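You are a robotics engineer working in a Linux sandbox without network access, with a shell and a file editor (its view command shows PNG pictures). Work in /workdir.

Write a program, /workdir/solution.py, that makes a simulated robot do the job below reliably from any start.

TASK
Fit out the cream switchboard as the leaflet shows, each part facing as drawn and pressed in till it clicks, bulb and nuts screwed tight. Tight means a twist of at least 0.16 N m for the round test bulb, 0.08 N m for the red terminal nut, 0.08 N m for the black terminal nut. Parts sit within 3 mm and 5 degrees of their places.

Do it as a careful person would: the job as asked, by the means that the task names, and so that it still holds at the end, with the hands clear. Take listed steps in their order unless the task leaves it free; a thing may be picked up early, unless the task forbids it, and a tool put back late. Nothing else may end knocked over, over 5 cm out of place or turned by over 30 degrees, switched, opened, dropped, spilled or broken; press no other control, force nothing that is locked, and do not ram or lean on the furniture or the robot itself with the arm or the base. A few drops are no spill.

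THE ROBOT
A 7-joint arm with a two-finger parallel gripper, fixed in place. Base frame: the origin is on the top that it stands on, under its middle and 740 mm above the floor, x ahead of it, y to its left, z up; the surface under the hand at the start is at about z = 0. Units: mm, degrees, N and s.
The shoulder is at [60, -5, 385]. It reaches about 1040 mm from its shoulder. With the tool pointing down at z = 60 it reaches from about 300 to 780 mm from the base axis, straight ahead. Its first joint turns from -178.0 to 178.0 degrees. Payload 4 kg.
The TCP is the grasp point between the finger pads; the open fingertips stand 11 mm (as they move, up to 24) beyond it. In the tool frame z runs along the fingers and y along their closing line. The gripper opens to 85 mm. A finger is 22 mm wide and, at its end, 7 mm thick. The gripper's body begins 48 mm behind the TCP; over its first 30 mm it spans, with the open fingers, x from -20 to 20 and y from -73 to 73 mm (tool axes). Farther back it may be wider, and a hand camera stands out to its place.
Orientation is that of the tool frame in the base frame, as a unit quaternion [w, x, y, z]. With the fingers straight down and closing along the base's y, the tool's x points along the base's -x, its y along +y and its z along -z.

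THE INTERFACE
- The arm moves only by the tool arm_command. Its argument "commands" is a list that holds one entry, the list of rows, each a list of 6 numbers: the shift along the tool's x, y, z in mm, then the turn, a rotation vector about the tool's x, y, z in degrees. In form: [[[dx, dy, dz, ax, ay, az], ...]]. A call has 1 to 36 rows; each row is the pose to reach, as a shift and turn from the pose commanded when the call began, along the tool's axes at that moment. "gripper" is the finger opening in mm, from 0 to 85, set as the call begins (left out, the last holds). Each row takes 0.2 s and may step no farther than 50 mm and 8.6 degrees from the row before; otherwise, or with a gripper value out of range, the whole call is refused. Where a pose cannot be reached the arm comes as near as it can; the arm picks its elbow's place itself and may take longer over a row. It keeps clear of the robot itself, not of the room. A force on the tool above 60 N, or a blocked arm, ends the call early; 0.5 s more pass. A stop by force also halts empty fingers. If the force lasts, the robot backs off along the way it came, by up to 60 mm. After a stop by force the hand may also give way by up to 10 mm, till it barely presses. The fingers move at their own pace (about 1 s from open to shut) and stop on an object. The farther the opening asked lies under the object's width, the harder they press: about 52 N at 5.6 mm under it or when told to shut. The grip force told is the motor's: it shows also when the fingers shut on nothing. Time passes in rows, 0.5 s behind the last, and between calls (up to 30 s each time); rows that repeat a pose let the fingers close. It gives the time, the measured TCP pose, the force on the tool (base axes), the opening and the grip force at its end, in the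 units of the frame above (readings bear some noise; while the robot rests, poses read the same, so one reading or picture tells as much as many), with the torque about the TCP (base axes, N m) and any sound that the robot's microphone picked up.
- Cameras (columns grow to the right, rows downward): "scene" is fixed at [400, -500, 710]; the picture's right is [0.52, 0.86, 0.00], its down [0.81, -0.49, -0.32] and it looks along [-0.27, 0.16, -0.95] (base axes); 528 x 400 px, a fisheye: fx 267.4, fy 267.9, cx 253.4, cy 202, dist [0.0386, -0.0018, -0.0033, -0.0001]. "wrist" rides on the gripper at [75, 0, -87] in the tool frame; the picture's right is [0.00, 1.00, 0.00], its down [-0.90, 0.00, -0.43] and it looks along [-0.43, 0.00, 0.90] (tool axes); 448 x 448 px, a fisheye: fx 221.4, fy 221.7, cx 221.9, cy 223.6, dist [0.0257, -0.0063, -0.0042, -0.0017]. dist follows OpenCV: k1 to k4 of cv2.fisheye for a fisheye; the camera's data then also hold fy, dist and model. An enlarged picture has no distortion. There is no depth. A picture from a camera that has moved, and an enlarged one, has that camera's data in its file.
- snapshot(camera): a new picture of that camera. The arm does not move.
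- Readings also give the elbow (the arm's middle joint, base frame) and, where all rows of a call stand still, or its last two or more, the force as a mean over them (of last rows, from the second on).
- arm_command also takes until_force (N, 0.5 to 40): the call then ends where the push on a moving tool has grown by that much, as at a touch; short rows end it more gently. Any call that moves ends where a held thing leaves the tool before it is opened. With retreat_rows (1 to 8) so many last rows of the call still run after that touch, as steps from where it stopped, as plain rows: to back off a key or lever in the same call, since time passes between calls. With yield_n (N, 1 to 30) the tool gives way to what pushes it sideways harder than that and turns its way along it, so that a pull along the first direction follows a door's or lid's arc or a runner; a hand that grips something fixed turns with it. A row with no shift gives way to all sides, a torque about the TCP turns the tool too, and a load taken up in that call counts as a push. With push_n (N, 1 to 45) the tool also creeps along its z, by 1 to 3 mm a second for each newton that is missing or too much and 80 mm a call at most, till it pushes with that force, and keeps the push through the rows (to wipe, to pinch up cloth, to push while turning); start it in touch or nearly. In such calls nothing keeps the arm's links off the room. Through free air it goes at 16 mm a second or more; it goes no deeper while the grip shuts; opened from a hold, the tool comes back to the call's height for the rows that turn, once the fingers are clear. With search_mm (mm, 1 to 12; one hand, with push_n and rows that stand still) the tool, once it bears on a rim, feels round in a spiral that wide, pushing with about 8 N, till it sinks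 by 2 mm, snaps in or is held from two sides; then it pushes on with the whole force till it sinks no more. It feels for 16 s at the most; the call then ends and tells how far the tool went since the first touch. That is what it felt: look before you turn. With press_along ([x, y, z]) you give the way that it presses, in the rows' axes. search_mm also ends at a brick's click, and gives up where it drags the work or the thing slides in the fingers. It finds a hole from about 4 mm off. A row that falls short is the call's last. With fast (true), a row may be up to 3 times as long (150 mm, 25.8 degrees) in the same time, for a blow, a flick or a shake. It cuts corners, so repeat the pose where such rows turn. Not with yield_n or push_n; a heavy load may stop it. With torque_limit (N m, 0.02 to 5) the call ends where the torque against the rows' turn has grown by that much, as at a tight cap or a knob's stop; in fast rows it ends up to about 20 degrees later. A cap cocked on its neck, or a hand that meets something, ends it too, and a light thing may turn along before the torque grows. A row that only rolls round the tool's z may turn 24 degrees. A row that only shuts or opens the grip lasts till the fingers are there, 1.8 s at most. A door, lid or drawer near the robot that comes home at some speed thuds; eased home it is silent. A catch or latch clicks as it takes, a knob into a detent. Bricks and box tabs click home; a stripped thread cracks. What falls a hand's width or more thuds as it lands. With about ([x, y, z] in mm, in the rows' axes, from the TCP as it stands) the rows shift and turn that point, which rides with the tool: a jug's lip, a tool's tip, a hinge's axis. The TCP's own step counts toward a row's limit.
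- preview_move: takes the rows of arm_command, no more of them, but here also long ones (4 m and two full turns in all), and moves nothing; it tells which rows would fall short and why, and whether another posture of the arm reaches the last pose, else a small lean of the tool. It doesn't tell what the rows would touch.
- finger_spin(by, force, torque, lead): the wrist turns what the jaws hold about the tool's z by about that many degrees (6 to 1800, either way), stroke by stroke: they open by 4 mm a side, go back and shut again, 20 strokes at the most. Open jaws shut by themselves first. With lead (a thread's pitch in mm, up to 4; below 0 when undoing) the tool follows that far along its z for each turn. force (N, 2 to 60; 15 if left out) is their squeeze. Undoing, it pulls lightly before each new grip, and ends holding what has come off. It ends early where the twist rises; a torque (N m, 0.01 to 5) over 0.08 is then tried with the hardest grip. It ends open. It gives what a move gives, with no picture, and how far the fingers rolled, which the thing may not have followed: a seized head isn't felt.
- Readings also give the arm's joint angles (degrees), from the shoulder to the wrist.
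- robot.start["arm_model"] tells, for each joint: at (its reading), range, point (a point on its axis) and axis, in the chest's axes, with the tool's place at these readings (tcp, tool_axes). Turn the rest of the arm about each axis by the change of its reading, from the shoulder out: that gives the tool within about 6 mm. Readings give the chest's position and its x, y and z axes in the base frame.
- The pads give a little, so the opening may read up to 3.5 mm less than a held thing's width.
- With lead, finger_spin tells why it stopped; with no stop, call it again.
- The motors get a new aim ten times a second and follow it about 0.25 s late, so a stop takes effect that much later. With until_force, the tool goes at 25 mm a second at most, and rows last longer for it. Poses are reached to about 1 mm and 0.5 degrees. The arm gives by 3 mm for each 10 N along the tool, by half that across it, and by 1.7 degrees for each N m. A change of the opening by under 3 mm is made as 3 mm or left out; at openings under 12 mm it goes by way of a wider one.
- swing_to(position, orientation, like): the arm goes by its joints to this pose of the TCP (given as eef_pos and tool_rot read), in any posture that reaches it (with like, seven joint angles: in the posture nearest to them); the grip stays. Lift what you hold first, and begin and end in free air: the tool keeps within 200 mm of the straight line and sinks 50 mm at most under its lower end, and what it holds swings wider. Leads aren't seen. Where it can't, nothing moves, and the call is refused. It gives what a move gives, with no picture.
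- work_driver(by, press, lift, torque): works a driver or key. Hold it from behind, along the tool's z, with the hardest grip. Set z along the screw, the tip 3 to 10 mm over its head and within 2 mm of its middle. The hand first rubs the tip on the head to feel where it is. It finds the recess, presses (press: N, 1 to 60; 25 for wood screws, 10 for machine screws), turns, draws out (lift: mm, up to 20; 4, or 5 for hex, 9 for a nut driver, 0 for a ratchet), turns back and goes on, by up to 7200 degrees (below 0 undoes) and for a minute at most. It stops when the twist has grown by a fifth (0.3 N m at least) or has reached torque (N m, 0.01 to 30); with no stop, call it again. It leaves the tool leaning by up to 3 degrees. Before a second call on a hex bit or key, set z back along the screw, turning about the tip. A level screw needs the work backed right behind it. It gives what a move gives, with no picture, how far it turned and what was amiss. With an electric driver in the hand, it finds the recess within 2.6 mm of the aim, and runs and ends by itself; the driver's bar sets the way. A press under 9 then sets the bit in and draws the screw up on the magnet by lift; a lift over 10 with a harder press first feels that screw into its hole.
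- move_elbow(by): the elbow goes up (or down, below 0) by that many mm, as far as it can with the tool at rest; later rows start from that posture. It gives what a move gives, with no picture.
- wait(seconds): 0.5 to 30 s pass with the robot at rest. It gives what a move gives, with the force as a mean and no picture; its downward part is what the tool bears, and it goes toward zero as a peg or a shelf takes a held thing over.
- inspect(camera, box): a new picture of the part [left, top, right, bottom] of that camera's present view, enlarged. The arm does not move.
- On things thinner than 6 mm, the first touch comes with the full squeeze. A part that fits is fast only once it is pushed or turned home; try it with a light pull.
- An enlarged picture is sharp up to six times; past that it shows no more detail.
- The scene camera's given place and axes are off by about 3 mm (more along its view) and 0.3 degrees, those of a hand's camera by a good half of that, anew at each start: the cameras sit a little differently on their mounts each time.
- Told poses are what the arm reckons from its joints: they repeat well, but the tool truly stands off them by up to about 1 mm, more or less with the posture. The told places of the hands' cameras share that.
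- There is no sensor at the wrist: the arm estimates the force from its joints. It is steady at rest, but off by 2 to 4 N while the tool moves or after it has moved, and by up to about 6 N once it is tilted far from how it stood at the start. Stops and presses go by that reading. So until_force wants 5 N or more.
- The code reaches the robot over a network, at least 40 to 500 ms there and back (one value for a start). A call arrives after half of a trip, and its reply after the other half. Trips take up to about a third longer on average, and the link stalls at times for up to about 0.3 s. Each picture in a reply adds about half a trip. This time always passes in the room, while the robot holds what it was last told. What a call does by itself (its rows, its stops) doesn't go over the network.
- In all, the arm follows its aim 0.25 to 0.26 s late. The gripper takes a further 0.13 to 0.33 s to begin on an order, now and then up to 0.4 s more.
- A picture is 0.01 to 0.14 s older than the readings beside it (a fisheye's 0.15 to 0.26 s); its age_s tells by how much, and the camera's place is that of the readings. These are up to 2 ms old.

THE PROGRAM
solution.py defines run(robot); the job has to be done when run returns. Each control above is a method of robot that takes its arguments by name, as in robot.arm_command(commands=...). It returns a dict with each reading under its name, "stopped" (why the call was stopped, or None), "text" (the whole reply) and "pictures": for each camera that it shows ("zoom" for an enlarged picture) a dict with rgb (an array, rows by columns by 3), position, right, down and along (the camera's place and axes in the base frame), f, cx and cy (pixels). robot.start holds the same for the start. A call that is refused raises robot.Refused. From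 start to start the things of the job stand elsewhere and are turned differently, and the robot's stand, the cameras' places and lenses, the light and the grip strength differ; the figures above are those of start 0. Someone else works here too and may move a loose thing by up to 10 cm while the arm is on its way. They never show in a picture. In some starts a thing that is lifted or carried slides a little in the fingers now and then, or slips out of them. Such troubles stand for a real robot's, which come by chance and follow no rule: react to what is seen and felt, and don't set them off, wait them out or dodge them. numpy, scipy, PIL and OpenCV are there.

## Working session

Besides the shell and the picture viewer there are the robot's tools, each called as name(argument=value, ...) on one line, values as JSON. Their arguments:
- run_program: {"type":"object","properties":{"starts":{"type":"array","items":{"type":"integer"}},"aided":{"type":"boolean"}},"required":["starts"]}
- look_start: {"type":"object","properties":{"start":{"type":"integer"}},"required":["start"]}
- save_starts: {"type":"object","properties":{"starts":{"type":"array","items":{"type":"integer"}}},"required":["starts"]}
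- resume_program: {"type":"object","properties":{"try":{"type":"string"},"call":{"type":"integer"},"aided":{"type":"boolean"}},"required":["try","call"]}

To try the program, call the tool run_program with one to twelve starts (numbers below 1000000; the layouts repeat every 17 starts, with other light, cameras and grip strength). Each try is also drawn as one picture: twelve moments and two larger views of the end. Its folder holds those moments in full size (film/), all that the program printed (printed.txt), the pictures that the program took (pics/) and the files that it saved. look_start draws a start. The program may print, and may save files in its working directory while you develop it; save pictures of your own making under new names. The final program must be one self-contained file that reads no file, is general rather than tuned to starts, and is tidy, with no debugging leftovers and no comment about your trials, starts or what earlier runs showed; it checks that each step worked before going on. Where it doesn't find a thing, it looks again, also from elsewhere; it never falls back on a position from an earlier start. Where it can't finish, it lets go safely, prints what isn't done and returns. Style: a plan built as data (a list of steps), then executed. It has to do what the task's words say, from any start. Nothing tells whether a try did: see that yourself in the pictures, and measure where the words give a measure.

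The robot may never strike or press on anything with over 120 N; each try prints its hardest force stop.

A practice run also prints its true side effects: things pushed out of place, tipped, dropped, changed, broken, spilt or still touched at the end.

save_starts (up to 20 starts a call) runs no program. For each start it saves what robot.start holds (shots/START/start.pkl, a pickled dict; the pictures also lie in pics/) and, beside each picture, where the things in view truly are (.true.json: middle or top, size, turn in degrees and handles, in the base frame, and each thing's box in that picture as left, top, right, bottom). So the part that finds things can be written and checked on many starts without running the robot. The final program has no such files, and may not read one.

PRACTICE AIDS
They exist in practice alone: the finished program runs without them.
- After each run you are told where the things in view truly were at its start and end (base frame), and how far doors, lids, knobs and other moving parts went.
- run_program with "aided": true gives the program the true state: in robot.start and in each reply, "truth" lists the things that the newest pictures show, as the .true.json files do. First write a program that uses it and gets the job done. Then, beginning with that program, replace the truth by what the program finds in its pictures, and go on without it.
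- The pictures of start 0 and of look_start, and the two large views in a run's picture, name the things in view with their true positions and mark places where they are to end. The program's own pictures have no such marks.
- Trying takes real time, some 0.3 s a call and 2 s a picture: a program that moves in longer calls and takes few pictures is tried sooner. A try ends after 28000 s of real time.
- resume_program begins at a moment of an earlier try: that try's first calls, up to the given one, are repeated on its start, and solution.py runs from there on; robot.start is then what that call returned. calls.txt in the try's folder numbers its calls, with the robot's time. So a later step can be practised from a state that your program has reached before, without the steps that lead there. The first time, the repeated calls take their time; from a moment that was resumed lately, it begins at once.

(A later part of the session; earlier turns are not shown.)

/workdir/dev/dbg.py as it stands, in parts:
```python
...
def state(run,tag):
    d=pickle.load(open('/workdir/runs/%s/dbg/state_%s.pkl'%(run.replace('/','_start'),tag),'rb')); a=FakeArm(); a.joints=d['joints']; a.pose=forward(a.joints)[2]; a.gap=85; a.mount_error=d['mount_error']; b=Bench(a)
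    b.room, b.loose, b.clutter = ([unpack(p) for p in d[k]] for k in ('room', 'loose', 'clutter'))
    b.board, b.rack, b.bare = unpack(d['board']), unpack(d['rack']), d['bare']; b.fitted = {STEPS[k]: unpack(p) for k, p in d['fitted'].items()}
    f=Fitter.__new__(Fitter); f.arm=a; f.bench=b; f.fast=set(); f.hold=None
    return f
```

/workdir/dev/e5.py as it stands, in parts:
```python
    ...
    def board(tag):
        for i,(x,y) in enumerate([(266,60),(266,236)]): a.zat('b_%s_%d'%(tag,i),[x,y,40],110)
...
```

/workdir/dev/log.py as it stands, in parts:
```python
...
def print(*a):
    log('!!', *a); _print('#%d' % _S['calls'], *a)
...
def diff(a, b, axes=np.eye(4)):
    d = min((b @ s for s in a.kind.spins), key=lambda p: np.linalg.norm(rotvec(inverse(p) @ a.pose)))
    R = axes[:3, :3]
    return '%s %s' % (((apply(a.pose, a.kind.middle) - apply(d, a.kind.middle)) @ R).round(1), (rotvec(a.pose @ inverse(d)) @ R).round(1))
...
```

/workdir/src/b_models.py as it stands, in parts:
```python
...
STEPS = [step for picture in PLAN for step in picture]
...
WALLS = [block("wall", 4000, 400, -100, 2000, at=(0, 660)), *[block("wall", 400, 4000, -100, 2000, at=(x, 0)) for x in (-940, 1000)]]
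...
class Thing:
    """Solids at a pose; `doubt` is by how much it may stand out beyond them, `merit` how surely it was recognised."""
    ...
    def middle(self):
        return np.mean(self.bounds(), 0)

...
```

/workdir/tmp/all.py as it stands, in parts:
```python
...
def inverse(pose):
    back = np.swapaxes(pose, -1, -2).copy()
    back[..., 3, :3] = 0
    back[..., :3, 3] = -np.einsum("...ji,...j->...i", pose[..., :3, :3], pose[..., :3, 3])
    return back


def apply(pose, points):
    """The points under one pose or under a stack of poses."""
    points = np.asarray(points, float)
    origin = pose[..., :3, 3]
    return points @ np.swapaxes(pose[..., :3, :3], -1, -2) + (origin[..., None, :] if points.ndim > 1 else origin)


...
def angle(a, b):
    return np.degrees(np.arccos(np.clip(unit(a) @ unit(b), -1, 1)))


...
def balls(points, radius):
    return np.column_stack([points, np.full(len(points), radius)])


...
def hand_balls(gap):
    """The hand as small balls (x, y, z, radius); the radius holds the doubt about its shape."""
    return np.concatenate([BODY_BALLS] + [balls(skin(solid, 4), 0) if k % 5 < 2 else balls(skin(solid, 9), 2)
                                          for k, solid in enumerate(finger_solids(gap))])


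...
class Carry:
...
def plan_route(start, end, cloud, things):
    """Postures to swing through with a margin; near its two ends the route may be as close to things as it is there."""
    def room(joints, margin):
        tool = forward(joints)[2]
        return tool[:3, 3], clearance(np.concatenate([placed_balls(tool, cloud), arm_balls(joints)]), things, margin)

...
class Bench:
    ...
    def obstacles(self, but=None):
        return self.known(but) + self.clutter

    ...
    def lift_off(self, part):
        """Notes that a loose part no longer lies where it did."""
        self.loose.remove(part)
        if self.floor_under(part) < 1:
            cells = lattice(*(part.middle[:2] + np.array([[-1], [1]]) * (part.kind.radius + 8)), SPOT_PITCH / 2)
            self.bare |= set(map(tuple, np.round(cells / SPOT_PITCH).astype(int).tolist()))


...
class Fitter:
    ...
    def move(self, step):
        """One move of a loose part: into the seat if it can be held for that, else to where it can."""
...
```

```bash
cd /workdir; cat src/g_job.py; cat dev/log.py; cat dev/mk.sh dev/lg.sh dev/dbg.py dev/ed.py
```

```text
# ---------------------------------------------------------------------------------------------------------------------
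# The job
# ---------------------------------------------------------------------------------------------------------------------

SQUEEZE = 8.0
MOST_MOVES = 14


def upright(part):
    return angle(part.pose[:3, 2], Z) < 20


class Fitter:
    """Carries out the steps of the plan."""

    def __init__(self, robot):
        self.arm = Arm(robot)
        self.bench = Bench(self.arm)
        self.hold = None
        self.fast = set()

    def seat(self, step):
        return self.bench.board.pose @ shift(step.x, step.y, BOARD_TOP + step.z)

    def fit(self, step):
        """Brings a part of the step's kind home, by as many moves as it takes; tells whether it is."""
        for _ in range(MOST_MOVES):
            try:
                if step not in self.bench.fitted:
                    self.move(step)
                elif self.is_home(step):
                    return True
                elif step.kind.pitch:
                    self.screw_anew(step)
                else:
                    self.press_with_fingertips(step)
            except Setback as setback:
                print(f"{step.kind.name}: {setback}; trying anew")
                self.recover(setback.spots)
            except LookupError as lack:
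                print(f"{step.kind.name}: {lack}")
                break
        return False

    def move(self, step):
        """One move of a loose part: into the seat if it can be held for that, else to where it can."""
        kind, seat = step.kind, self.seat(step)
        parts = self.find(kind)
        for part in filter(upright, parts):
            carry = self.plan(part, seat @ kind.spins, seat[2, 3], UPRIGHT_HOLDS if kind.pitch else SQUARE_HOLDS)
            if carry:
                if self.pick(part, carry):
                    self.insert(step, carry.put)
                return
        for slants, part in itertools.product((SQUARE_HOLDS, SKEW_HOLDS), parts):
            for goals, floor, support in self.halfway_places(part):
                carry = self.plan(part, goals, floor, slants)
                if carry:
                    if self.pick(part, carry):
                        self.set_down(carry.put, support)
                    return
        raise Setback("the hand has no room to take it", parts[0].middle)

    def plan(self, part, goals, floor, slants):
        return plan_carry(part.kind, part.pose, goals, (self.bench.floor_under(part), floor), self.bench.obstacles(part), slants)

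    def find(self, kind):
        """The loose parts of a kind, surest first; looks for one if none is known."""
        bench = self.bench
        wanted = sum(step.kind is kind for step in STEPS if step not in bench.fitted)

        def parts():
            return sorted((part for part in bench.loose if part.kind is kind), key=lambda part: -part.merit)[:wanted]

        if not parts():
            bench.survey(bench.board.middle, on_board=True)
        for offset in ((0, 0), (150, 130), (-150, -130)):
            bench.survey_all(offset, until=parts)
        if not parts():
            raise LookupError("it is nowhere to be seen")
        return parts()

    def halfway_places(self, part):
        """Where to take a part that cannot go into its seat as it lies, best first: goals, their floor, their support."""
        bench, kind = self.bench, part.kind
        if kind is BULB:
            yield bench.rack.pose @ BULB_POCKET @ kind.spins, RACK_TOP, bench.rack
        rests = sorted(kind.rests[2:], key=lambda rest: -rest[2, :3] @ part.pose[2, :3])
        spots = bench.free_spots(4)
        for rest in ([] if kind is BULB else kind.rests[:1]) + rests[:3]:
            goals = [shift(*spot) @ turn(Z, yaw) @ rest for spot in spots for yaw in range(0, 360, 30)]
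            if goals:
                yield np.array(goals), 0.0, None

    def pick(self, part, carry):
        """Takes the part up; gives False if a close look shows that the move has to be planned anew."""
        arm, bench, hold = self.arm, self.bench, carry.hold
        arm.grip(hold.opening)
        bench.travel(carry.pick.joints)
        arm.reach(shift(z=HOVER) @ carry.pick.tool)
        arm.rest()
        match = confirm(part, *bench.sight(around(part), part), (4, 4, 0.3, 1, 1, 8))
        if not match.good:
            raise self.lost(part, "it is not where it was seen")
        part.pose, part.doubt = match.thing.pose, 1.0
        source = min(part.pose @ part.kind.spins, key=lambda pose: np.linalg.norm(rotvec(inverse(pose) @ carry.pick.part)))
        change = np.linalg.norm(apply(source, part.kind.corners) - apply(carry.pick.part, part.kind.corners), axis=1).max()
        tool = source @ hold.tool
        if change > 8 or clearance(placed_balls(tool, hand_balls(hold.opening)), bench.obstacles(part)[1:], 5) < 0:
            return False
        arm.reach(shift(z=HOVER - 15) @ tool, 1.0)
        if arm.feel(tool) > 2.5:
            raise self.lost(part, "the hand met something on its way down")
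        arm.grip(hold.width - SQUEEZE)
        if abs(arm.gap - hold.width) > 3.5:
            arm.grip(max(hold.opening, arm.gap + 6))
            raise self.lost(part, "the fingers did not shut on it as they should")
        bench.lift_off(part)
        bench.held, self.hold = replace(part, pose=inverse(arm.pose) @ source), hold
        self.rise()
        self.check_grip()
        return True

    def lost(self, part, message):
        self.bench.loose.remove(part)
        return Setback(message, part.middle)

    def rise(self):
        self.arm.glide(shift(z=HOVER) @ self.arm.pose, 12)

    def check_grip(self):
        if abs(self.arm.gap - self.hold.width) > 3.5:
            raise Setback("it has slipped in the fingers")

    def measure_held(self):
        """Looks how the held part sits in the fingers."""
        arm, bench = self.arm, self.bench
        arm.rest()
        self.check_grip()
        part = bench.in_hand()
        view, others = bench.sight(around(part), bench.held)
        part, support = measure_in_hand(part, arm.pose, view, others[-1:])
        if support < 0.4:
            raise Setback("it does not sit in the fingers as it should")
        bench.held = replace(part, pose=inverse(arm.pose) @ part.pose)

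    def bring(self, stand, support, entry):
        """Brings the held part just over its goal on the support; gives the goal and the tool pose that puts it there."""
        arm, bench = self.arm, self.bench

        def target():
            if bench.held.kind.pitch and support is bench.board:
                lead = bench.held.kind.corners[:, 2].min() * Z
                plumb = goal @ self.hold.tool
                return shift(*apply(goal, lead) - apply(plumb @ bench.held.pose, lead)) @ plumb
            return goal @ inverse(bench.held.pose)

        bench.travel(stand.joints)
        arm.reach(shift(z=HOVER) @ stand.tool, 1.0)
        self.measure_held()
        goal = self.sight_goal(stand.part, support) if support else stand.part
        arm.reach(shift(z=HOVER - 10) @ target(), 1.0)
        if arm.feel(shift(z=entry + 6) @ target()) > 3:
            raise Setback("something is in the way to its place", goal[:3, 3])
        self.measure_held()
        arm.feel(shift(z=entry + 3) @ target())
        return goal, target()

    def sight_goal(self, goal, support):
        """The goal on the board or the rack, set right by a look at what is round it."""
        bench = self.bench
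        near = [part for part in bench.fitted.values() if support is bench.board and np.linalg.norm(part.middle - goal[:3, 3]) < 110]
        whole = Thing(support.solids + [solid.placed(inverse(support.pose) @ part.pose) for part in near for solid in part.solids],
                      support.pose)
        view, others = bench.sight(square(goal, 75), support)
        others = [thing for thing in others if thing not in near]
        doubts = (1, 1, 0.4, 0.02, 0.02, 0.1) if support is bench.board else (4, 4, 0.4, 0.02, 0.02, 2)
        seen = refine(whole, [(view, others)], doubts, reaches=(2 * doubts[0], 1.5, 1, 0.7))
        return seen.pose @ inverse(support.pose) @ goal

    def set_down(self, stand, support):
        """Stands the held part on the table or in the rack."""
        goal, target = self.bring(stand, support, 15 if support else 2)
        if self.arm.feel(shift(z=-2.5) @ target, 5) > 7:
            raise Setback("something is in the way where it was to stand", goal[:3, 3])
        self.check_grip()
        self.bench.loose.append(self.let_go(goal, 2.0))

    def let_go(self, pose, doubt):
        """Opens the fingers and lifts the hand off; gives the part, as left at that pose."""
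        part, self.bench.held = replace(self.bench.held, pose=pose, doubt=doubt), None
        self.arm.grip(max(self.hold.opening, self.arm.gap))
        self.rise()
        return part

    def insert(self, step, stand):
        """Puts the held part into its seat and makes it fast."""
        arm, bench, kind = self.arm, self.bench, step.kind
        goal, target = self.bring(stand, bench.board, kind.entry)

        def entered():
            return arm.pose[2, 3] - target[2, 3] < kind.entry - 2.5

        arm.sounds.clear()
        arm.feel(shift(z=-2) @ target)
        if not entered():
            arm.stay(4, push_n=10, search_mm=4, press_along=self.downward())
        if not entered() and arm.feel(shift(z=10) @ arm.pose, 5) < 4:
            raise Setback("it does not enter its seat")
        self.check_grip()
        if kind.pitch:
            self.screw(step)
        else:
            self.press(step, (20, 34))
        bench.fitted[step] = self.let_go(self.seat(step) @ turn(Z, heading(inverse(self.seat(step)) @ stand.part)), 0.5)

    def downward(self):
        return (-self.arm.pose[2, :3]).tolist()

    def press(self, step, forces):
        """Pushes down ever harder till the part clicks."""
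        for force in (*forces, None):
            if any("snap" in sound or "click" in sound for sound in self.arm.sounds):
                self.fast.add(step)
                return
            if force:
                self.arm.stay(12, push_n=force, press_along=self.downward())

    def screw(self, step):
        """Turns the part till the twist rises to its torque."""
        for _ in range(8):
            stopped = self.arm.note(self.arm.robot.finger_spin(by=1080, lead=step.kind.pitch, torque=step.kind.torque))
            if stopped:
                if "torque" in stopped:
                    self.fast.add(step)
                return

    def is_home(self, step):
        """Whether the part has clicked or is tight, and a look shows it down in its seat."""
        arm, bench, part = self.arm, self.bench, self.bench.fitted[step]
        if np.linalg.norm(arm.pose[:3, 3] - part.middle) > 2 * HOVER:
            bench.look_down(part.middle, 300)
        arm.rest()
        height, support = measure_in_seat(part, *bench.sight(around(part), part))
        if support < 0.4:
            del bench.fitted[step]
            self.fast.discard(step)
            raise Setback("it is not in its seat", part.middle)
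        if height > 2.5:
            self.fast.discard(step)
        part.doubt = max(height, 0.5)
        return step in self.fast

    def go_over(self, step, options):
        """Brings the hand over the part in its seat in the best of these holds; gives the tool pose at the part."""
        part = self.bench.fitted[step]
        choices = list(itertools.chain(*stands(options, part.pose @ part.kind.spins)))
        stand = roomiest(choices, self.arm.joints, round(self.arm.gap), self.bench.obstacles(part))
        if not stand:
            raise Setback("the hand has no room at its seat")
        self.bench.travel(stand.joints)
        self.arm.reach(shift(z=HOVER - 15) @ stand.tool, 1.0)
        return stand.tool

    def press_with_fingertips(self, step):
        kind, gap = step.kind, step.kind.press_gap
        top = 100 - cast(kind.solids, np.array([0, gap / 2 + 3, 100]), -Z[None])[0][0]
        options = [Hold(shift(z=top) @ turn(Z, spin) @ turn(Y, 180 + lean) @ shift(z=-finger_tip(gap)), gap, 0)
                   for spin in (0, 180) for lean in (0, -6, 6, -12, 12, -18, 18)]
        self.arm.grip(gap)
        tool = self.go_over(step, options)
        self.arm.sounds.clear()
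        self.arm.feel(shift(z=-2) @ tool)
        self.press(step, (30, 45))
        self.rise()

    def screw_anew(self, step):
        part, kind = self.bench.fitted[step], step.kind
        seat = part.pose[None]
        hold = min(holds(kind, seat, seat, [seat[0, 2, 3]] * 2, UPRIGHT_HOLDS), key=lambda option: option.cost)
        self.arm.grip(hold.opening)
        tool = self.go_over(step, [hold])
        if self.arm.feel(shift(z=part.doubt) @ tool) > 2.5:
            raise Setback("the hand met something on its way down")
        self.screw(step)
        self.rise()

    def put_aside(self):
        """Lays what the hand still holds on a free place."""
        arm, bench = self.arm, self.bench
        hold = replace(self.hold, tool=inverse(bench.held.pose))
        for goals, _, _ in self.halfway_places(bench.in_hand()):
            stand = roomiest(stands([hold], goals)[0], arm.joints, hold.opening, bench.obstacles())
            if stand:
                bench.travel(stand.joints)
                arm.reach(shift(z=HOVER) @ stand.tool)
                arm.feel(stand.tool, 5)
                return bench.loose.append(self.let_go(stand.part, 4.0))
        raise Setback("there is no place to put it down")

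    def recover(self, spots):
        """After a setback: lifts the hand, puts down what it still holds, and looks where things have got to."""
        arm, bench = self.arm, self.bench
        for attempt in range(3):
            try:
                self.rise()
                if bench.held and arm.gap < self.hold.width - SQUEEZE + 1.5:
                    spots.append(bench.in_hand().middle)
                    bench.held = None
                if bench.held:
                    self.put_aside()
                break
            except Setback as setback:
                print(f"{setback}; trying anew")
        if bench.held:
            arm.feel(shift(z=-arm.pose[2, 3]) @ arm.pose, 5)
            spots.append(self.let_go(bench.in_hand().pose, 0).middle)
        for spot in spots:
            bench.survey(spot, on_board=True)


def run(robot):
    fitter, done = Fitter(robot), []
    try:
        fitter.bench.explore()
        for step in STEPS:
            beneath = [other for other in STEPS if (other.x, other.y) == (step.x, step.y) and other.z < step.z]
            if all(other in done for other in beneath) and fitter.fit(step):
                done.append(step)
    except Setback as setback:
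        print(f"Stopped: {setback}")
    fitter.rise()
    undone = [step.kind.name for step in STEPS if step not in done]
    print("Not done: " + ", ".join(undone) if undone else "The switchboard is fitted out.")


# ---- dev logging ----
import pickle, os, sys, time, traceback
_print = print
np.set_printoptions(suppress=True)
_S = dict(n=0, arm=None, fit=None, calls=0)
_LOG = open('log.txt', 'w', buffering=1)
os.makedirs('dbg', exist_ok=True)
def log(*a):
    t = _S['arm'].reply['t'] if _S['arm'] else 0
    _print('%6.0f #%d' % (t, _S['calls']), *a, file=_LOG)
def print(*a):
    log('!!', *a); _print('#%d' % _S['calls'], *a)
_ALL = {k.name: k for k in KINDS + [BOARD, RACK, LEAFLET]}
def pack(t):
    return (t.kind.name if t.kind else [(s.paint, s.points, s.bevel) for s in t.solids], t.pose, t.doubt, t.merit)
def unpack(p):
    k = _ALL[p[0]] if isinstance(p[0], str) else None
    return Thing(k.solids if k else [Solid(*s) for s in p[0]], p[1], p[2], k, p[3])
def dump(tag, view, others, things, extra=None, text=''):
    _S['n'] += 1; name = 'dbg/%03d_%s' % (_S['n'], tag.replace(' ', '_'))
    pickle.dump(dict(rgb=view.rgb.astype(np.uint8), f=view.f, cx=view.centre[0], cy=view.centre[1], pose=view.pose, others=[pack(t) for t in others],
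                     things=[pack(t) for t in things], extra=extra, text=text), open(name + '.pkl', 'wb'))
    log(name, text)
def rest_of(t):
    return int(np.argmax([(apply(t.kind.spins, r[2, :3]) @ t.pose[2, :3]).max() for r in t.kind.rests]))
def mtext(m): return '%s r%d %s p%.2f e%.2f s%.2f x%.2f %s' % (m.thing.kind.name, rest_of(m.thing), m.thing.middle.round(1), m.paint, m.edges, m.shown, m.spill, 'ok' if m.good else 'BAD')
def diff(a, b, axes=np.eye(4)):
    d = min((b @ s for s in a.kind.spins), key=lambda p: np.linalg.norm(rotvec(inverse(p) @ a.pose)))
    R = axes[:3, :3]
    return '%s %s' % (((apply(a.pose, a.kind.middle) - apply(d, a.kind.middle)) @ R).round(1), (rotvec(a.pose @ inverse(d)) @ R).round(1))
_recognise, _confirm, _mih, _mis, _plan_carry = recognise, confirm, measure_in_hand, measure_in_seat, plan_carry
def recognise(view, others, spot, kinds):
    m = _recognise(view, others, spot, kinds); dump('rec', view, others, [m.thing], spot, mtext(m)); return m
def confirm(part, view, others, doubts):
    m = _confirm(part, view, others, doubts); dump('confirm ' + part.kind.name, view, others, [part, m.thing], doubts, mtext(m) + ' d ' + diff(m.thing, part.pose)); return m
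def measure_in_hand(part, tool, view, others):
    p, s = _mih(part, tool, view, others); dump('hand ' + part.kind.name, view, others, [part, p], tool, 'e%.2f d(tool) %s gap %.1f' % (s, diff(p, part.pose, tool), _S['arm'].gap)); return p, s
def measure_in_seat(part, view, others):
    h, s = _mis(part, view, others); dump('seat ' + part.kind.name, view, others, [part, replace(part, pose=shift(z=h) @ part.pose)], None, 'e%.2f h %.1f' % (s, h)); return h, s
def plan_carry(kind, pose, goals, *a, **k):
    t0 = time.process_time(); c = _plan_carry(kind, pose, goals, *a, **k); tl = lambda T: round(angle(T[:3, 2], -Z))
    log('plan', kind.name, len(goals), 'none' if not c else 'w%.0f hold %.1f pick %.1f (%d) put %.1f (%d) at %s' % (c.hold.width, c.hold.cost, c.pick.cost, tl(c.pick.tool), c.put.cost, tl(c.put.tool), c.put.part[:3, 3].round()), '%.1fs' % (time.process_time() - t0))
    return c
def wrap(cls, name, before=None, after=None):
    f = getattr(cls, name)
    def g(self, *a, **k):
        if before: before(self, *a, **k)
        r = f(self, *a, **k)
        if after: after(self, r, *a, **k)
        return r
    setattr(cls, name, g)
class Counting:
    def __init__(self, robot): self._r = robot
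    def __getattr__(self, name):
        f = getattr(self._r, name)
        if name in ('start', 'Refused'): return f
        def g(**k):
            _S['calls'] += 1
            r = f(**k)
            if r.get('stopped') or r.get('heard') or name == 'finger_spin' or 'push_n' in k:
                log('  ', name, {a: b for a, b in k.items() if a in ('push_n', 'search_mm', 'until_force', 'by')}, r['eef_pos'], 'F', r['wrist_force'], 'gap', r['finger_gap'], 'heard', r.get('heard'), '|', (r.get('stopped') or '').replace('the force on the tool changed by as much as was asked; the commanded pose now lies on the row', 'FORCE')[:170],
                    {a: b for a, b in r.items() if a not in _KEYS and not a.startswith('stopped')})
            return r
        return g
_KEYS = ('heard', 'text', 't', 'eef_pos', 'tool_rot', 'wrist_force', 'torque', 'finger_gap', 'finger_force', 'joint angles', 'elbow', 'pictures', 'truth', 'chest position', 'chest axes', 'mean force', "joints allow a turn about the tool's z of")
def save_state(f, tag):
    b = f.bench
    pickle.dump(dict(calls=_S['calls'], room=[pack(t) for t in b.room], board=pack(b.board), rack=b.rack and pack(b.rack), fitted={STEPS.index(s): pack(t) for s, t in b.fitted.items()},
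                     loose=[pack(t) for t in b.loose], clutter=[pack(t) for t in b.clutter], bare=b.bare, fast=[STEPS.index(s) for s in f.fast], mount_error=f.arm.mount_error, joints=f.arm.joints), open('dbg/state_%s.pkl' % tag, 'wb'))
def load_state(f, path):
    d = pickle.load(open(path, 'rb')); b = f.bench
    b.room, b.loose, b.clutter = ([unpack(p) for p in d[k]] for k in ('room', 'loose', 'clutter'))
    b.board, b.rack, b.bare = unpack(d['board']), unpack(d['rack']), d['bare']
    b.fitted = {STEPS[k]: unpack(p) for k, p in d['fitted'].items()}; f.fast = {STEPS[k] for k in d['fast']}; f.arm.mount_error = d['mount_error']; _S['calls'] += d['calls']
def _begin(self, robot): _S['fit'] = self
wrap(Fitter, '__init__', _begin)
wrap(Arm, '__init__', None, lambda self, r, robot: _S.update(arm=self))
wrap(Fitter, 'fit', lambda self, step: (log('=====', STEPS.index(step), step.kind.name), save_state(self, '%02d' % STEPS.index(step))))
wrap(Bench, 'locate', None, lambda self, t, kind, *a: log('located', kind.name, t.pose[:3, 3].round(1), round(heading(t.pose), 1), 'merit %.2f' % t.merit))
wrap(Bench, 'calibrate', None, lambda self, r: log('calibrated', self.board.pose[:3, 3].round(2), round(heading(self.board.pose), 2), self.arm.mount_error[:3, 3].round(2), rotvec(self.arm.mount_error).round(2)))
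wrap(Bench, 'survey', lambda self, spot, **k: log('survey', spot.round()))
wrap(Bench, 'sort_out', lambda self, patches, *a: [dump('tile', p.view, p.others, []) for p in patches])
wrap(Bench, 'explore', None, lambda self, r: (log('explored', sorted((t.kind.name, rest_of(t), round(float(t.merit), 2)) for t in self.loose), 'clutter', [t.middle.round().tolist() for t in self.clutter]), save_state(_S['fit'], 'explored'),
     (lambda have, want: have != want and print('census: missing', [n for n in set(want) for _ in range(want.count(n) - have.count(n))], 'extra', [n for n in set(have) for _ in range(have.count(n) - want.count(n))]))(sorted(t.kind.name for t in self.loose), sorted(s.kind.name for s in STEPS))))
wrap(Bench, 'travel', None, lambda self, r, j: log('  travel to', self.arm.pose[:3, 3].round(), self.arm.joints.round()))
wrap(Fitter, 'sight_goal', None, lambda self, g, goal, support: log('  goal shift', (g - goal)[:3, 3].round(2), rotvec(g @ inverse(goal)).round(2)))
wrap(Fitter, 'bring', None, lambda self, r, *a: log('  target', r[1][:3, 3].round(1), 'at', self.arm.pose[:3, 3].round(1), 'rot', rotvec(inverse(r[1]) @ self.arm.pose).round(1)))
wrap(Fitter, 'press_with_fingertips', lambda self, step: print('fingertips', step.kind.name))
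wrap(Fitter, 'screw_anew', lambda self, step: print('screw anew', step.kind.name))
_run = run
def run(robot):
    try:
        _run(Counting(robot))
    except Exception:
        print(traceback.format_exc()[-900:])
    log('end; cpu %.0f' % time.process_time())
#!/bin/bash
cd /workdir; cat src/*.py "$@" > solution.py; python3 -c "import ast;ast.parse(open('solution.py').read())"
#!/bin/bash
# lg.sh RUN/START from to [extra egrep -v]
d=/workdir/runs/${1/\//_start}
grep -v -E "_tile|_rec |${4:-zzzz}" $d/log.txt | sed -e "s/heard None | stopped in row .*FORCE.*/touch/; s/arm_command //; s/ {}$//; s/heard None//; s/dbg\///; s/{'until_force': /uf/; s/{'push_n': /push/" | awk -v a=$2 -v b=$3 '$1>=a && $1<=b' | tr -s ' ' | cut -c1-${W:-170}
from env import *
_ALL = {k.name: k for k in KINDS + [BOARD, RACK, LEAFLET]}
def unpack(p):
    k = _ALL[p[0]] if isinstance(p[0], str) else None
    return Thing(k.solids if k else [Solid(*s) for s in p[0]], p[1], p[2], k, p[3])
def load(f):
    d=pickle.load(open(f,'rb')); d['view']=View(d,d['pose']); d['others']=[unpack(p) for p in d['others']]; d['things']=[unpack(p) for p in d['things']]; d['name']=f; return d
def dots(th,v,others=(),im=None,k=1,col=(0,255,0),sp=4):
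    if im is None: im=cv2.resize(v.rgb.astype(np.uint8),None,fx=k,fy=k,interpolation=cv2.INTER_CUBIC)
    for p in outline(th,v,others,sp)[1]:
        q=np.round((p+.5)*k-.5).astype(int); cv2.circle(im,(int(q[0]),int(q[1])),0 if k<=.8 else 1,col,-1)
    return im
def pic(d,k=1.0,things=None):
    v=d['view']; im=cv2.resize((255*(v.rgb/255)**.8).astype(np.uint8),None,fx=k,fy=k,interpolation=cv2.INTER_AREA if k<1 else cv2.INTER_CUBIC)
    th=d['things'] if things is None else things
    if th: dots(th[-1],v,d['others'],im,k)
    n=d['name'].split('/'); cv2.putText(im,n[-3][:3]+'/'+n[-3][9:]+' '+n[-1][:-4],(2,11),0,.38,(255,255,0),1)
    import re; cv2.putText(im,re.sub(r'\[.*?\]','',d['text'])[:48],(2,im.shape[0]-4),0,.38,(255,255,0),1)
    return im
def files(args):
    out=[]
    for a in args:
        r,pats=a.split(':'); 
        for p in pats.split(','):
            p=('%03d_*'%int(p)) if p.isdigit() else '*'+p+'*'
            out+=sorted(f for f in glob.glob('/workdir/runs/%s/dbg/%s'%(r.replace('/','_start'),p)) if 'state_' not in f)
    return out
if __name__=='__main__':
    cols,k=int(sys.argv[1]),float(sys.argv[2])
    show(grid([pic(load(f),k) for f in files(sys.argv[3:])],cols))
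class FakeArm: pass
def state(run,tag):
    d=pickle.load(open('/workdir/runs/%s/dbg/state_%s.pkl'%(run.replace('/','_start'),tag),'rb')); a=FakeArm(); a.joints=d['joints']; a.pose=forward(a.joints)[2]; a.gap=85; a.mount_error=d['mount_error']; b=Bench(a)
    b.room, b.loose, b.clutter = ([unpack(p) for p in d[k]] for k in ('room', 'loose', 'clutter'))
    b.board, b.rack, b.bare = unpack(d['board']), unpack(d['rack']), d['bare']; b.fitted = {STEPS[k]: unpack(p) for k, p in d['fitted'].items()}
    f=Fitter.__new__(Fitter); f.arm=a; f.bench=b; f.fast=set(); f.hold=None
    return f
def sub(f,a,b):
    f='/workdir/src/'+[x for x in __import__('os').listdir('/workdir/src') if x.startswith(f)][0] if len(f)==1 else f
    s=open(f).read(); assert s.count(a)==1,(f,s.count(a),a); open(f,'w').write(s.replace(a,b))
def between(f,a,b,new):
    f='/workdir/src/'+[x for x in __import__('os').listdir('/workdir/src') if x.startswith(f)][0] if len(f)==1 else f
    s=open(f).read(); i=s.index(a); j=s.index(b,i) if b else len(s); open(f,'w').write(s[:i]+new+s[j:])
```

```bash
cd /workdir; ls runs; ls runs/022_start1/dbg | grep state; cat dev/env.py; cat dev/inh.py; cat dev/truthworld.py | head -60; ls shots
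```

```text
002_start0
003_start0
004_start0
005_start0
006_start0
007_start0
008_start0
008_start9
009_start1
009_start10
009_start11
009_start12
009_start13
009_start2
009_start3
009_start4
009_start5
009_start6
009_start7
009_start8
010_start0
011_start0
012_start0
013_start0
014_start0
015_start0
016_start0
017_start0
018_start0
019_start0
020_start0
021_start0
021_start1
022_start0
022_start1
state_00.pkl
state_01.pkl
state_02.pkl
state_03.pkl
state_04.pkl
state_05.pkl
state_06.pkl
state_07.pkl
state_08.pkl
state_09.pkl
state_10.pkl
state_11.pkl
state_12.pkl
state_13.pkl
state_14.pkl
state_15.pkl
state_16.pkl
state_18.pkl
state_explored.pkl
import sys,pickle,glob,os,time
sys.path.insert(0,'/workdir/dev')
_upto=os.environ.get('UPTO','z')
exec(compile(''.join(open(f).read() for f in sorted(glob.glob('/workdir/src/*.py')) if os.path.basename(f)[0]<=_upto),'/workdir/tmp/all.py','exec'))
open('/workdir/tmp/all.py','w').write(''.join(open(f).read() for f in sorted(glob.glob('/workdir/src/*.py')) if os.path.basename(f)[0]<=_upto))
def campose(p): 
    T=frame(p['right'],p['down'],p['along'],p['position']); U,_,Vt=np.linalg.svd(T[:3,:3]); T[:3,:3]=U@Vt; return T
def loadview(f,fix=np.eye(4)):
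    d=pickle.load(open(f,'rb')); v=View(d['pic'],campose(d['pic'])@fix); v.name=os.path.basename(f)[:-4]; v.tool=np.eye(4); v.tool[:3,:3]=d['R']; v.tool[:3,3]=d['p']; v.extra=d['extra']; v.pic=d['pic']; return v
def grid(ims,cols):
    H=max(i.shape[0] for i in ims); W=max(i.shape[1] for i in ims)
    ims=[cv2.copyMakeBorder(i,0,H-i.shape[0],0,W-i.shape[1],cv2.BORDER_CONSTANT) for i in ims]
    while len(ims)%cols: ims.append(np.zeros_like(ims[0]))
    return np.vstack([np.hstack(ims[i:i+cols]) for i in range(0,len(ims),cols)])
def show(im,f='/workdir/tmp/a.png'): cv2.imwrite(f,np.ascontiguousarray(im[...,::-1]))
from dbg import *
np.set_printoptions(suppress=True)
rng=np.random.default_rng(0); bad=0; n=0
fs=files(sys.argv[1:])
for f in fs:
    d=load(f); p=d['things'][0]; tool=d['extra']; B=np.kron(np.eye(2),tool[:3,:3])
    def dd(a,b): return np.concatenate([(a.middle*0+apply(a.pose,a.kind.middle)-apply(b.pose,a.kind.middle))@tool[:3,:3],rotvec(a.pose@inverse(b.pose))@tool[:3,:3]])[[0,2,4]]
    r,s=measure_in_hand(p,tool,d['view'],d['others']); out='%-28s e%.2f %s'%(f.split('/')[-1][:-4],s,dd(r,p).round(1))
    for k in range(2):
        tw=np.array([rng.normal()*3,0,rng.normal()*3,0,rng.normal()*6,0]); q=replace(r,pose=moved(r.pose,B@tw,r.middle))
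        r2,s2=measure_in_hand(q,tool,d['view'],d['others']); out+=' | %s -> %s e%.2f'%(tw[[0,2,4]].round(),dd(r2,r).round(1),s2)
    print(out)
from env import *
import json
NAMES={'fan regulator':REGULATOR,'black socket':BLACK_SOCKET,'white socket':WHITE_SOCKET,'bulb holder':HOLDER,'black terminal':BLACK_TERMINAL,'red terminal':RED_TERMINAL,'piano switch':PIANO,'pilot lamp':PILOT,'fuse base':FUSE_BASE,'main switch':MAIN,'green night lamp':NIGHT_LAMP,'round test bulb':BULB,'black terminal nut':BLACK_NUT,'red terminal nut':RED_NUT,'regulator knob':KNOB,'fuse carrier':CARRIER}
def true_pose(t):
    k=NAMES[t['name']]; return shift(*t['centre'][:2])@turn(Z,t['yaw'])@level(k,turn(Y,-t['tilt']))
def level(k,R):
    R=R@shift(*-k.middle); return shift(z=-apply(R,k.corners)[:,2].min())@R
def truth(s):
    seen={}
    for f in glob.glob(f'/workdir/shots/{s}/pics/*.true.json'):
        for t in json.load(open(f))['things']: seen[tuple(t['centre'])]=t
    return [Thing(NAMES[t['name']].solids,true_pose(t),0,NAMES[t['name']]) for t in seen.values()]
0
1
10
11
12
13
14
15
16
2
3
4
5
6
7
8
9
```

```bash
cd /workdir; cat > dev/dry.py <<'EOF'
# offline dry run of the planner: dry.py RUN/START [tag]
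from dbg import *
np.set_printoptions(suppress=True)
def refresh(b):
    b.room[2]=Thing(WALLS,b.board.pose)
def dry(f,verbose=True):
    b=f.bench; a=f.arm; tl=lambda T: round(angle(T[:3,2],-Z)); out=[]
    def go(joints,cloud,what):
        t0=time.process_time(); r=plan_route(a.joints,joints,cloud,b.obstacles()); dt=time.process_time()-t0
        n=None if r is None else len(r); L=0 if r is None else np.abs(np.diff(np.vstack([a.joints,r]),axis=0)).max(1).sum()
        a.joints=joints; return '%s n%s %d° %.1fs'%(what,n,L,dt)
    def pick(part,carry):
        s=go(carry.pick.joints,hand_balls(carry.hold.opening),'to'); b.lift_off(part); b.held=replace(part,pose=inverse(carry.hold.tool)); f.hold=carry.hold
        s+=' | '+go(carry.put.joints,np.concatenate([hand_balls(round(carry.hold.width)),balls(b.held.corners,3)]),'carry')
        out.append('   %s at %s: w%.0f hold %.1f pick %.1f (%d) put %.1f (%d) %s'%(part.kind.name,part.middle.round()[:2],carry.hold.width,carry.hold.cost,carry.pick.cost,tl(carry.pick.tool),carry.put.cost,tl(carry.put.tool),s)); return True
    def set_down(stand,support): b.loose.append(replace(b.held,pose=stand.part,doubt=2.0)); b.held=None; out[-1]+=' -> %s r%d'%(stand.part[:2,3].round(),int(np.argmax([(apply(b.loose[-1].kind.spins,r[2,:3])@stand.part[2,:3]).max() for r in b.loose[-1].kind.rests])))
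    def insert(step,stand): b.fitted[step]=replace(b.held,pose=stand.part,doubt=.5); b.held=None; out[-1]+=' -> seat'
    f.pick,f.set_down,f.insert=pick,set_down,insert
    def find(kind):
        p=[q for q in b.loose if q.kind is kind]
        if not p: raise LookupError('none')
        return p
    f.find=find
    moves=0; fails=[]
    for step in STEPS:
        if step in b.fitted: continue
        for k in range(5):
            t0=time.process_time()
            try: f.move(step)
            except (Setback,LookupError) as e: out.append('   FAIL %s %s'%(step.kind.name,e)); fails.append(step.kind.name); break
            finally:
                out[-1]+=' (%.0fs)'%(time.process_time()-t0)
                if verbose or 'nNone' in out[-1] or 'FAIL' in out[-1]: print(out[-1],flush=True)
            moves+=1
            if step in b.fitted: break
        else: fails.append(step.kind.name+' loops')
    print('moves',moves,'fails',fails,'cpu %.0f'%time.process_time())
if __name__=='__main__':
    f=state(sys.argv[1],sys.argv[2] if len(sys.argv)>2 else 'explored'); refresh(f.bench); dry(f)
EOF
export OMP_NUM_THREADS=1 OPENBLAS_NUM_THREADS=1; cd dev; timeout 560 python3 dry.py 022/1
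```

```text
   fan regulator at [ 184. -243.]: w50 hold 2.3 pick 0.5 (12) put 1.4 (12) to n1 108° 0.2s | carry n1 44° 0.1s -> seat (1s)
   black socket at [  94. -309.]: w50 hold 1.8 pick 1.2 (12) put 1.4 (12) to n1 80° 0.2s | carry n2 98° 0.2s -> seat (1s)
   white socket at [ -30. -231.]: w50 hold 1.9 pick 1.2 (18) put 1.4 (18) to n1 84° 0.2s | carry n2 102° 0.2s -> seat (1s)
   bulb holder at [666. 241.]: w50 hold 2.2 pick 0.5 (0) put 1.4 (0) to n1 57° 0.1s | carry n1 62° 0.1s -> seat (1s)
   black terminal at [540. -38.]: w20 hold 2.4 pick 0.8 (12) put 0.7 (12) to n2 39° 0.1s | carry n2 55° 0.1s -> [363. 372.] r2 (5s)
   black terminal at [360. 370.]: w20 hold 2.6 pick 2.6 (42) put 1.7 (48) to n2 119° 0.4s | carry n3 196° 1.0s -> [  60. -380.] r0 (13s)
   black terminal at [  60. -380.]: w20 hold 1.9 pick 0.9 (0) put 1.7 (0) to n2 147° 0.3s | carry n2 107° 0.2s -> seat (1s)
   red terminal at [816. 122.]: w21 hold 4.5 pick 1.3 (12) put 1.1 (12) to n1 220° 0.4s | carry n1 98° 0.2s -> [358. 367.] r2 (3s)
   red terminal at [360. 370.]: w20 hold 2.5 pick 1.5 (30) put 2.1 (60) to n1 61° 0.1s | carry n3 226° 1.6s -> [  10. -330.] r0 (6s)
   red terminal at [  10. -330.]: w20 hold 1.9 pick 1.2 (0) put 1.7 (0) to n2 105° 0.2s | carry n1 102° 0.2s -> seat (1s)
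   piano switch at [ 274. -230.]: w54 hold 2.6 pick 1.1 (30) put 1.8 (60) to n2 81° 0.2s | carry n2 141° 0.5s -> [  10. -330.] r0 (1s)
   piano switch at [  10. -330.]: w54 hold 3.8 pick 1.0 (24) put 2.0 (24) to n2 144° 0.6s | carry n1 118° 0.2s -> seat (1s)
   piano switch at [ 286. -476.]: w54 hold 2.6 pick 1.0 (30) put 1.8 (60) to n2 57° 0.1s | carry n3 138° 0.5s -> [  10. -330.] r0 (2s)
   piano switch at [  10. -330.]: w54 hold 3.7 pick 0.8 (18) put 1.5 (18) to n2 108° 0.3s | carry n2 98° 0.3s -> seat (1s)
   piano switch at [ 315. -385.]: w54 hold 2.5 pick 1.9 (36) put 2.5 (54) to n2 85° 0.2s | carry n3 111° 0.4s -> [  60. -380.] r0 (4s)
   piano switch at [  60. -380.]: w54 hold 2.5 pick 0.8 (12) put 1.9 (12) to n1 98° 0.2s | carry n2 114° 0.3s -> seat (1s)
   piano switch at [ 202. -350.]: w54 hold 2.5 pick 2.6 (24) put 2.9 (66) to n1 131° 0.3s | carry n3 119° 0.5s -> [  60. -380.] r0 (2s)
   piano switch at [  60. -380.]: w54 hold 2.5 pick 0.8 (12) put 1.5 (12) to n2 116° 0.3s | carry n2 102° 0.3s -> seat (1s)
   pilot lamp at [473. 306.]: w54 hold 2.6 pick 1.0 (30) put 2.0 (60) to n2 70° 0.2s | carry n4 200° 1.8s -> [ 180. -320.] r0 (4s)
   pilot lamp at [ 180. -320.]: w54 hold 2.1 pick 0.8 (6) put 1.5 (6) to n2 98° 0.3s | carry n2 94° 0.2s -> seat (1s)
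   fuse base at [595. 202.]: w58 hold 2.1 pick 0.6 (6) put 0.8 (6) to n1 74° 0.1s | carry n2 84° 0.2s -> seat (1s)
   main switch at [317. 240.]: w54 hold 1.9 pick 1.0 (0) put 1.2 (0) to n1 86° 0.2s | carry n2 90° 0.3s -> seat (1s)
   regulator knob at [ 301. -307.]: w24 hold 2.7 pick 0.9 (12) put 1.1 (12) to n2 84° 0.2s | carry n1 78° 0.2s -> seat (2s)
   fuse carrier at [637. 350.]: w46 hold 2.5 pick 1.2 (30) put 1.9 (60) to n2 74° 0.2s | carry n2 97° 0.2s -> [370. 260.] r0 (4s)
   fuse carrier at [370. 260.]: w46 hold 2.1 pick 0.5 (6) put 0.8 (6) to n2 196° 0.4s | carry n2 63° 0.2s -> seat (1s)
   night lamp at [541. 254.]: w44 hold 1.2 pick 1.6 (48) put 1.3 (42) to n2 54° 0.1s | carry n2 121° 0.3s -> [320. 310.] r0 (1s)
   night lamp at [320. 310.]: w44 hold 1.7 pick 0.5 (0) put 0.8 (0) to n2 124° 0.2s | carry n2 64° 0.2s -> seat (1s)
   FAIL black nut none (0s)
   red nut at [ 393. -181.]: w18 hold 1.7 pick 0.8 (0) put 0.6 (0) to n2 62° 0.1s | carry n1 32° 0.1s -> seat (1s)
   test bulb at [769.  73.]: w45 hold 1.2 pick 0.9 (12) put 1.9 (66) to n2 86° 0.4s | carry n2 107° 0.3s -> [724. 179.] r0 (3s)
   test bulb at [724. 179.]: w45 hold 1.2 pick 0.8 (0) put 0.6 (0) to n2 83° 0.2s | carry n1 74° 0.2s -> seat (0s)
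moves 30 fails ['black nut'] cpu 67
```

```bash
cd /workdir; grep -h -i -E "spin|twist|stroke" runs/01[0-9]_start0/printed.txt runs/020_start0/printed.txt | cut -c1-330 | head -50
```

```text
    k=PARTS[name].kind; S=seat(k,n); p,c=fetch(arm,name,S@k.spins,S[2,3]); lower(arm,name,p,c); press(arm,c); leave(arm,name,p,c)
    k=PARTS[name].kind; S=seat(k,n); p,c=fetch(arm,name,S@k.spins,S[2,3]); lower(arm,name,p,c); press(arm,c); leave(arm,name,p,c)
    k=PARTS[name].kind; S=seat(k,n); p,c=fetch(arm,name,S@k.spins,S[2,3]); lower(arm,name,p,c); press(arm,c); leave(arm,name,p,c)
spin [-0.3  1.   8.3] [309.7, 222.4, 127.8] F [ 0.4 -0.  -0.4] T [0.01, 0.05, -0.05] gap 64.2 t 542.7 |  | {'fingers rolled': 720.0, 'strokes': 5}
    0.4, 0.0, -0.5] | mean force: [0.4, -0.02, -0.38] | torque: [0.01, 0.05, -0.05] | finger_gap: 64.2 | finger_force: 0.0 | joint angles: [52.7, 34.2, 15.6, 127.5, -25.2, 21.7, -15.9] | elbow: [209.1, 186.1, 731.9] | chest position: [0.0, 0.1, 384.9] | chest axes: [[1.0, 0.0, 0.0], [0.0, 1.0, 0.0], [0.0, 0.0, 1.0]] | fingers ro
spin [0.3 1.1 5.3] [310.3, 222.5, 124.8] F [ 1.2  0.6 -0.2] T [-0.2, 0.11, -0.15] gap 64.2 t 576.5 | the twist at the wrist rose to the torque asked for | {'fingers rolled': 332.0, 'strokes': 4}
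    , 0.11, -0.15] | finger_gap: 64.2 | finger_force: 0.1 | joint angles: [69.0, 39.2, 38.9, 127.9, -51.3, 31.1, -99.9] | elbow: [163.0, 249.0, 708.0] | chest position: [0.0, 0.1, 384.9] | chest axes: [[1.0, 0.0, 0.0], [0.0, 1.0, 0.0], [0.0, 0.0, 1.0]] | fingers rolled: 332.0 | strokes: 4 | stopped: the twist at the wrist rose t
spin [0.  0.6 4.2] [336.0, 285.0, 86.6] F [1.4 0.5 1.3] T [-0.17, 0.17, -0.04] gap 28.1 t 661.7 |  | {'fingers rolled': 720.0, 'strokes': 5}
    [1.4, 0.6, 1.2] | mean force: [1.44, 0.49, 1.29] | torque: [-0.17, 0.17, -0.04] | finger_gap: 28.1 | finger_force: 0.1 | joint angles: [66.6, 46.4, 30.0, 117.1, -47.6, 29.4, -91.5] | elbow: [188.0, 279.1, 671.9] | chest position: [0.0, 0.1, 384.9] | chest axes: [[1.0, 0.0, 0.0], [0.0, 1.0, 0.0], [0.0, 0.0, 1.0]] | fingers ro
spin [0.9 1.  1.6] [336.9, 285.4, 84.0] F [ 0.5 -0.3 -0.5] T [-0.02, 0.06, -0.16] gap 28.1 t 722.0 |  | {'fingers rolled': 800.0, 'strokes': 5}
    , -0.1, -0.6] | mean force: [0.47, -0.3, -0.46] | torque: [-0.02, 0.06, -0.16] | finger_gap: 28.1 | finger_force: 0.0 | joint angles: [74.8, 51.1, 43.5, 117.5, -61.3, 38.2, -158.6] | elbow: [154.0, 317.0, 645.0] | chest position: [0.0, 0.1, 384.9] | chest axes: [[1.0, 0.0, 0.0], [0.0, 1.0, 0.0], [0.0, 0.0, 1.0]] | fingers ro
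spin {'by': 1800, 'lead': 1, 'torque': 0.12} [307.3, 300.2, 93.6] F [ 0.8  0.4 -0.3] T [-0.11, 0.05, -0.04] gap 0.0 t 786.8 | the grip shut on nothing | {'fingers rolled': 180.0, 'strokes': 2}
spin {'by': 120, 'lead': 1, 'torque': 0.12} [307.3, 300.2, 93.6] F [ 0.8  0.4 -0.3] T [-0.07, 0.07, -0.06] gap 0.0 t 789.0 | the jaws are shut, and hold nothing | {'fingers rolled': 0.0, 'strokes': 0}
spin {'by': 120, 'lead': 1, 'torque': 0.2} [307.3, 300.2, 93.6] F [ 0.8  0.4 -0.3] T [-0.04, 0.07, -0.06] gap 0.0 t 791.0 | the jaws are shut, and hold nothing | {'fingers rolled': 0.0, 'strokes': 0}
spin {'by': 120, 'lead': 1, 'torque': 0.3} [307.3, 300.2, 93.6] F [ 0.8  0.3 -0.3] T [-0.08, 0.08, -0.06] gap 0.0 t 793.1 | the jaws are shut, and hold nothing | {'fingers rolled': 0.0, 'strokes': 0}
spin {'by': 120, 'lead': 1, 'torque': 0.45} [307.3, 300.2, 93.6] F [ 0.8  0.4 -0.3] T [-0.07, 0.08, -0.05] gap 0.0 t 795.1 | the jaws are shut, and hold nothing | {'fingers rolled': 0.0, 'strokes': 0}
spin {'by': 120, 'lead': 1, 'torque': 0.7} [307.3, 300.2, 93.6] F [ 0.8  0.4 -0.3] T [-0.06, 0.08, -0.06] gap 0.0 t 797.2 | the jaws are shut, and hold nothing | {'fingers rolled': 0.0, 'strokes': 0}
spin {'by': 120, 'lead': 1, 'torque': 1.0} [307.3, 300.2, 93.6] F [ 0.8  0.3 -0.3] T [-0.07, 0.07, -0.05] gap 0.0 t 799.3 | the jaws are shut, and hold nothing | {'fingers rolled': 0.0, 'strokes': 0}
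spin {'by': 120, 'lead': 3.6, 'torque': 0.2} [310.2, 222.2, 124.8] F [ 0.6  0.6 -0.7] T [-0.16, 0.09, -0.03] gap 64.2 t 832.1 | the twist at the wrist rose to the torque asked for | {'fingers rolled': 1.0, 'strokes': 2}
spin {'by': 120, 'lead': 3.6, 'torque': 0.3} [310.0, 222.2, 125.0] F [ 0.8 -0.9  0.1] T [-0.03, 0.12, -0.05] gap 64.2 t 845.2 | the twist at the wrist rose to the torque asked for | {'fingers rolled': 2.0, 'strokes': 2}
spin {'by': 120, 'lead': 3.6, 'torque': 0.45} [310.2, 222.2, 125.1] F [ 2.1  0.5 -0.2] T [-0.05, 0.29, 0.04] gap 64.2 t 857.7 | the twist at the wrist rose to the torque asked for | {'fingers rolled': 1.0, 'strokes': 2}
spin {'by': 120, 'lead': 3.6, 'torque': 0.7} [310.0, 222.2, 125.3] F [ 1.1 -0.  -1. ] T [-0.02, 0.12, -0.17] gap 64.2 t 871.2 | the twist at the wrist rose to the torque asked for | {'fingers rolled': 2.0, 'strokes': 2}
spin {'by': 120, 'lead': 3.6, 'torque': 1.0} [310.0, 222.4, 125.2] F [-0.9  1.2 -0.3] T [-0.25, -0.1, -0.01] gap 64.2 t 884.4 | the twist at the wrist rose to the torque asked for | {'fingers rolled': 7.0, 'strokes': 2}
spin {'by': 120, 'lead': 3.6, 'torque': 1.5} [311.7, 224.0, 123.8] F [ 2.2  0.2 -1. ] T [-0.2, 0.36, -0.13] gap 64.2 t 894.2 |  | {'fingers rolled': 120.0, 'strokes': 2}
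spin [170, 1, 0.12] [336.1, 285.3, 84.5] tilt 0.4 [  73.   50.   41.  117.  -59.   36. -151.] dt 24 None 170.0 3 None None
spin [170, 1, 0.12] [335.5, 285.3, 93.8] tilt 0.4 [  72.   48.   39.  117.  -55.   35. -145.] dt 67 None 170.0 3 None None
spin [170, 1, 0.12] [335.8, 285.1, 93.7] tilt 0.3 [  71.   47.   37.  117.  -53.   34. -136.] dt 25 None 170.0 3 None None
spin [340, 1, 0.12] [335.8, 285.3, 85.0] tilt 0.3 [ 35.  45. -15. 116.  29.  23. -54.] dt 26 the twist at the wrist rose to the torque asked for 122.0 3 None None
spin [90, 1, 0.12] [335.5, 285.2, 84.8] tilt 0.3 [ 36.  45. -15. 116.  27.  23. -56.] dt 12 the twist at the wrist rose to the torque asked for 2.0 2 None None
spin [90, 1, 0.2] [335.3, 285.1, 84.7] tilt 0.4 [ 36.  45. -13. 116.  25.  22. -59.] dt 12 the twist at the wrist rose to the torque asked for 2.0 2 None None
spin [90, 1, 0.3] [335.3, 285.1, 84.6] tilt 0.4 [ 37.  45. -12. 116.  23.  22. -60.] dt 12 the twist at the wrist rose to the torque asked for 2.0 2 None None
spin [90, 1, 0.45] [335.8, 284.7, 84.4] tilt 0.1 [  56.   44.   15.  117.  -29.   22. -109.] dt 17 None 90.0 3 None None
spin [720, 1, 0.2] [336.1, 286.0, 87.5] tilt 0.4 [ 66.  46.  29. 117. -47.  29. -91.] dt 49 None 720.0 5 None
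spin [1800, 1, 0.2] [335.7, 285.4, 84.9] tilt 0.6 [  76.   51.   44.  118.  -62.   37. -160.] dt 60 None 800.0 5 None
spin [1800, 1, 0.2] [336.5, 285.1, 82.9] tilt 0.4 [ 55.  44.  13. 117. -25.  22. -59.] dt 65 the twist at the wrist rose to the torque asked for 631.0 6 None
```

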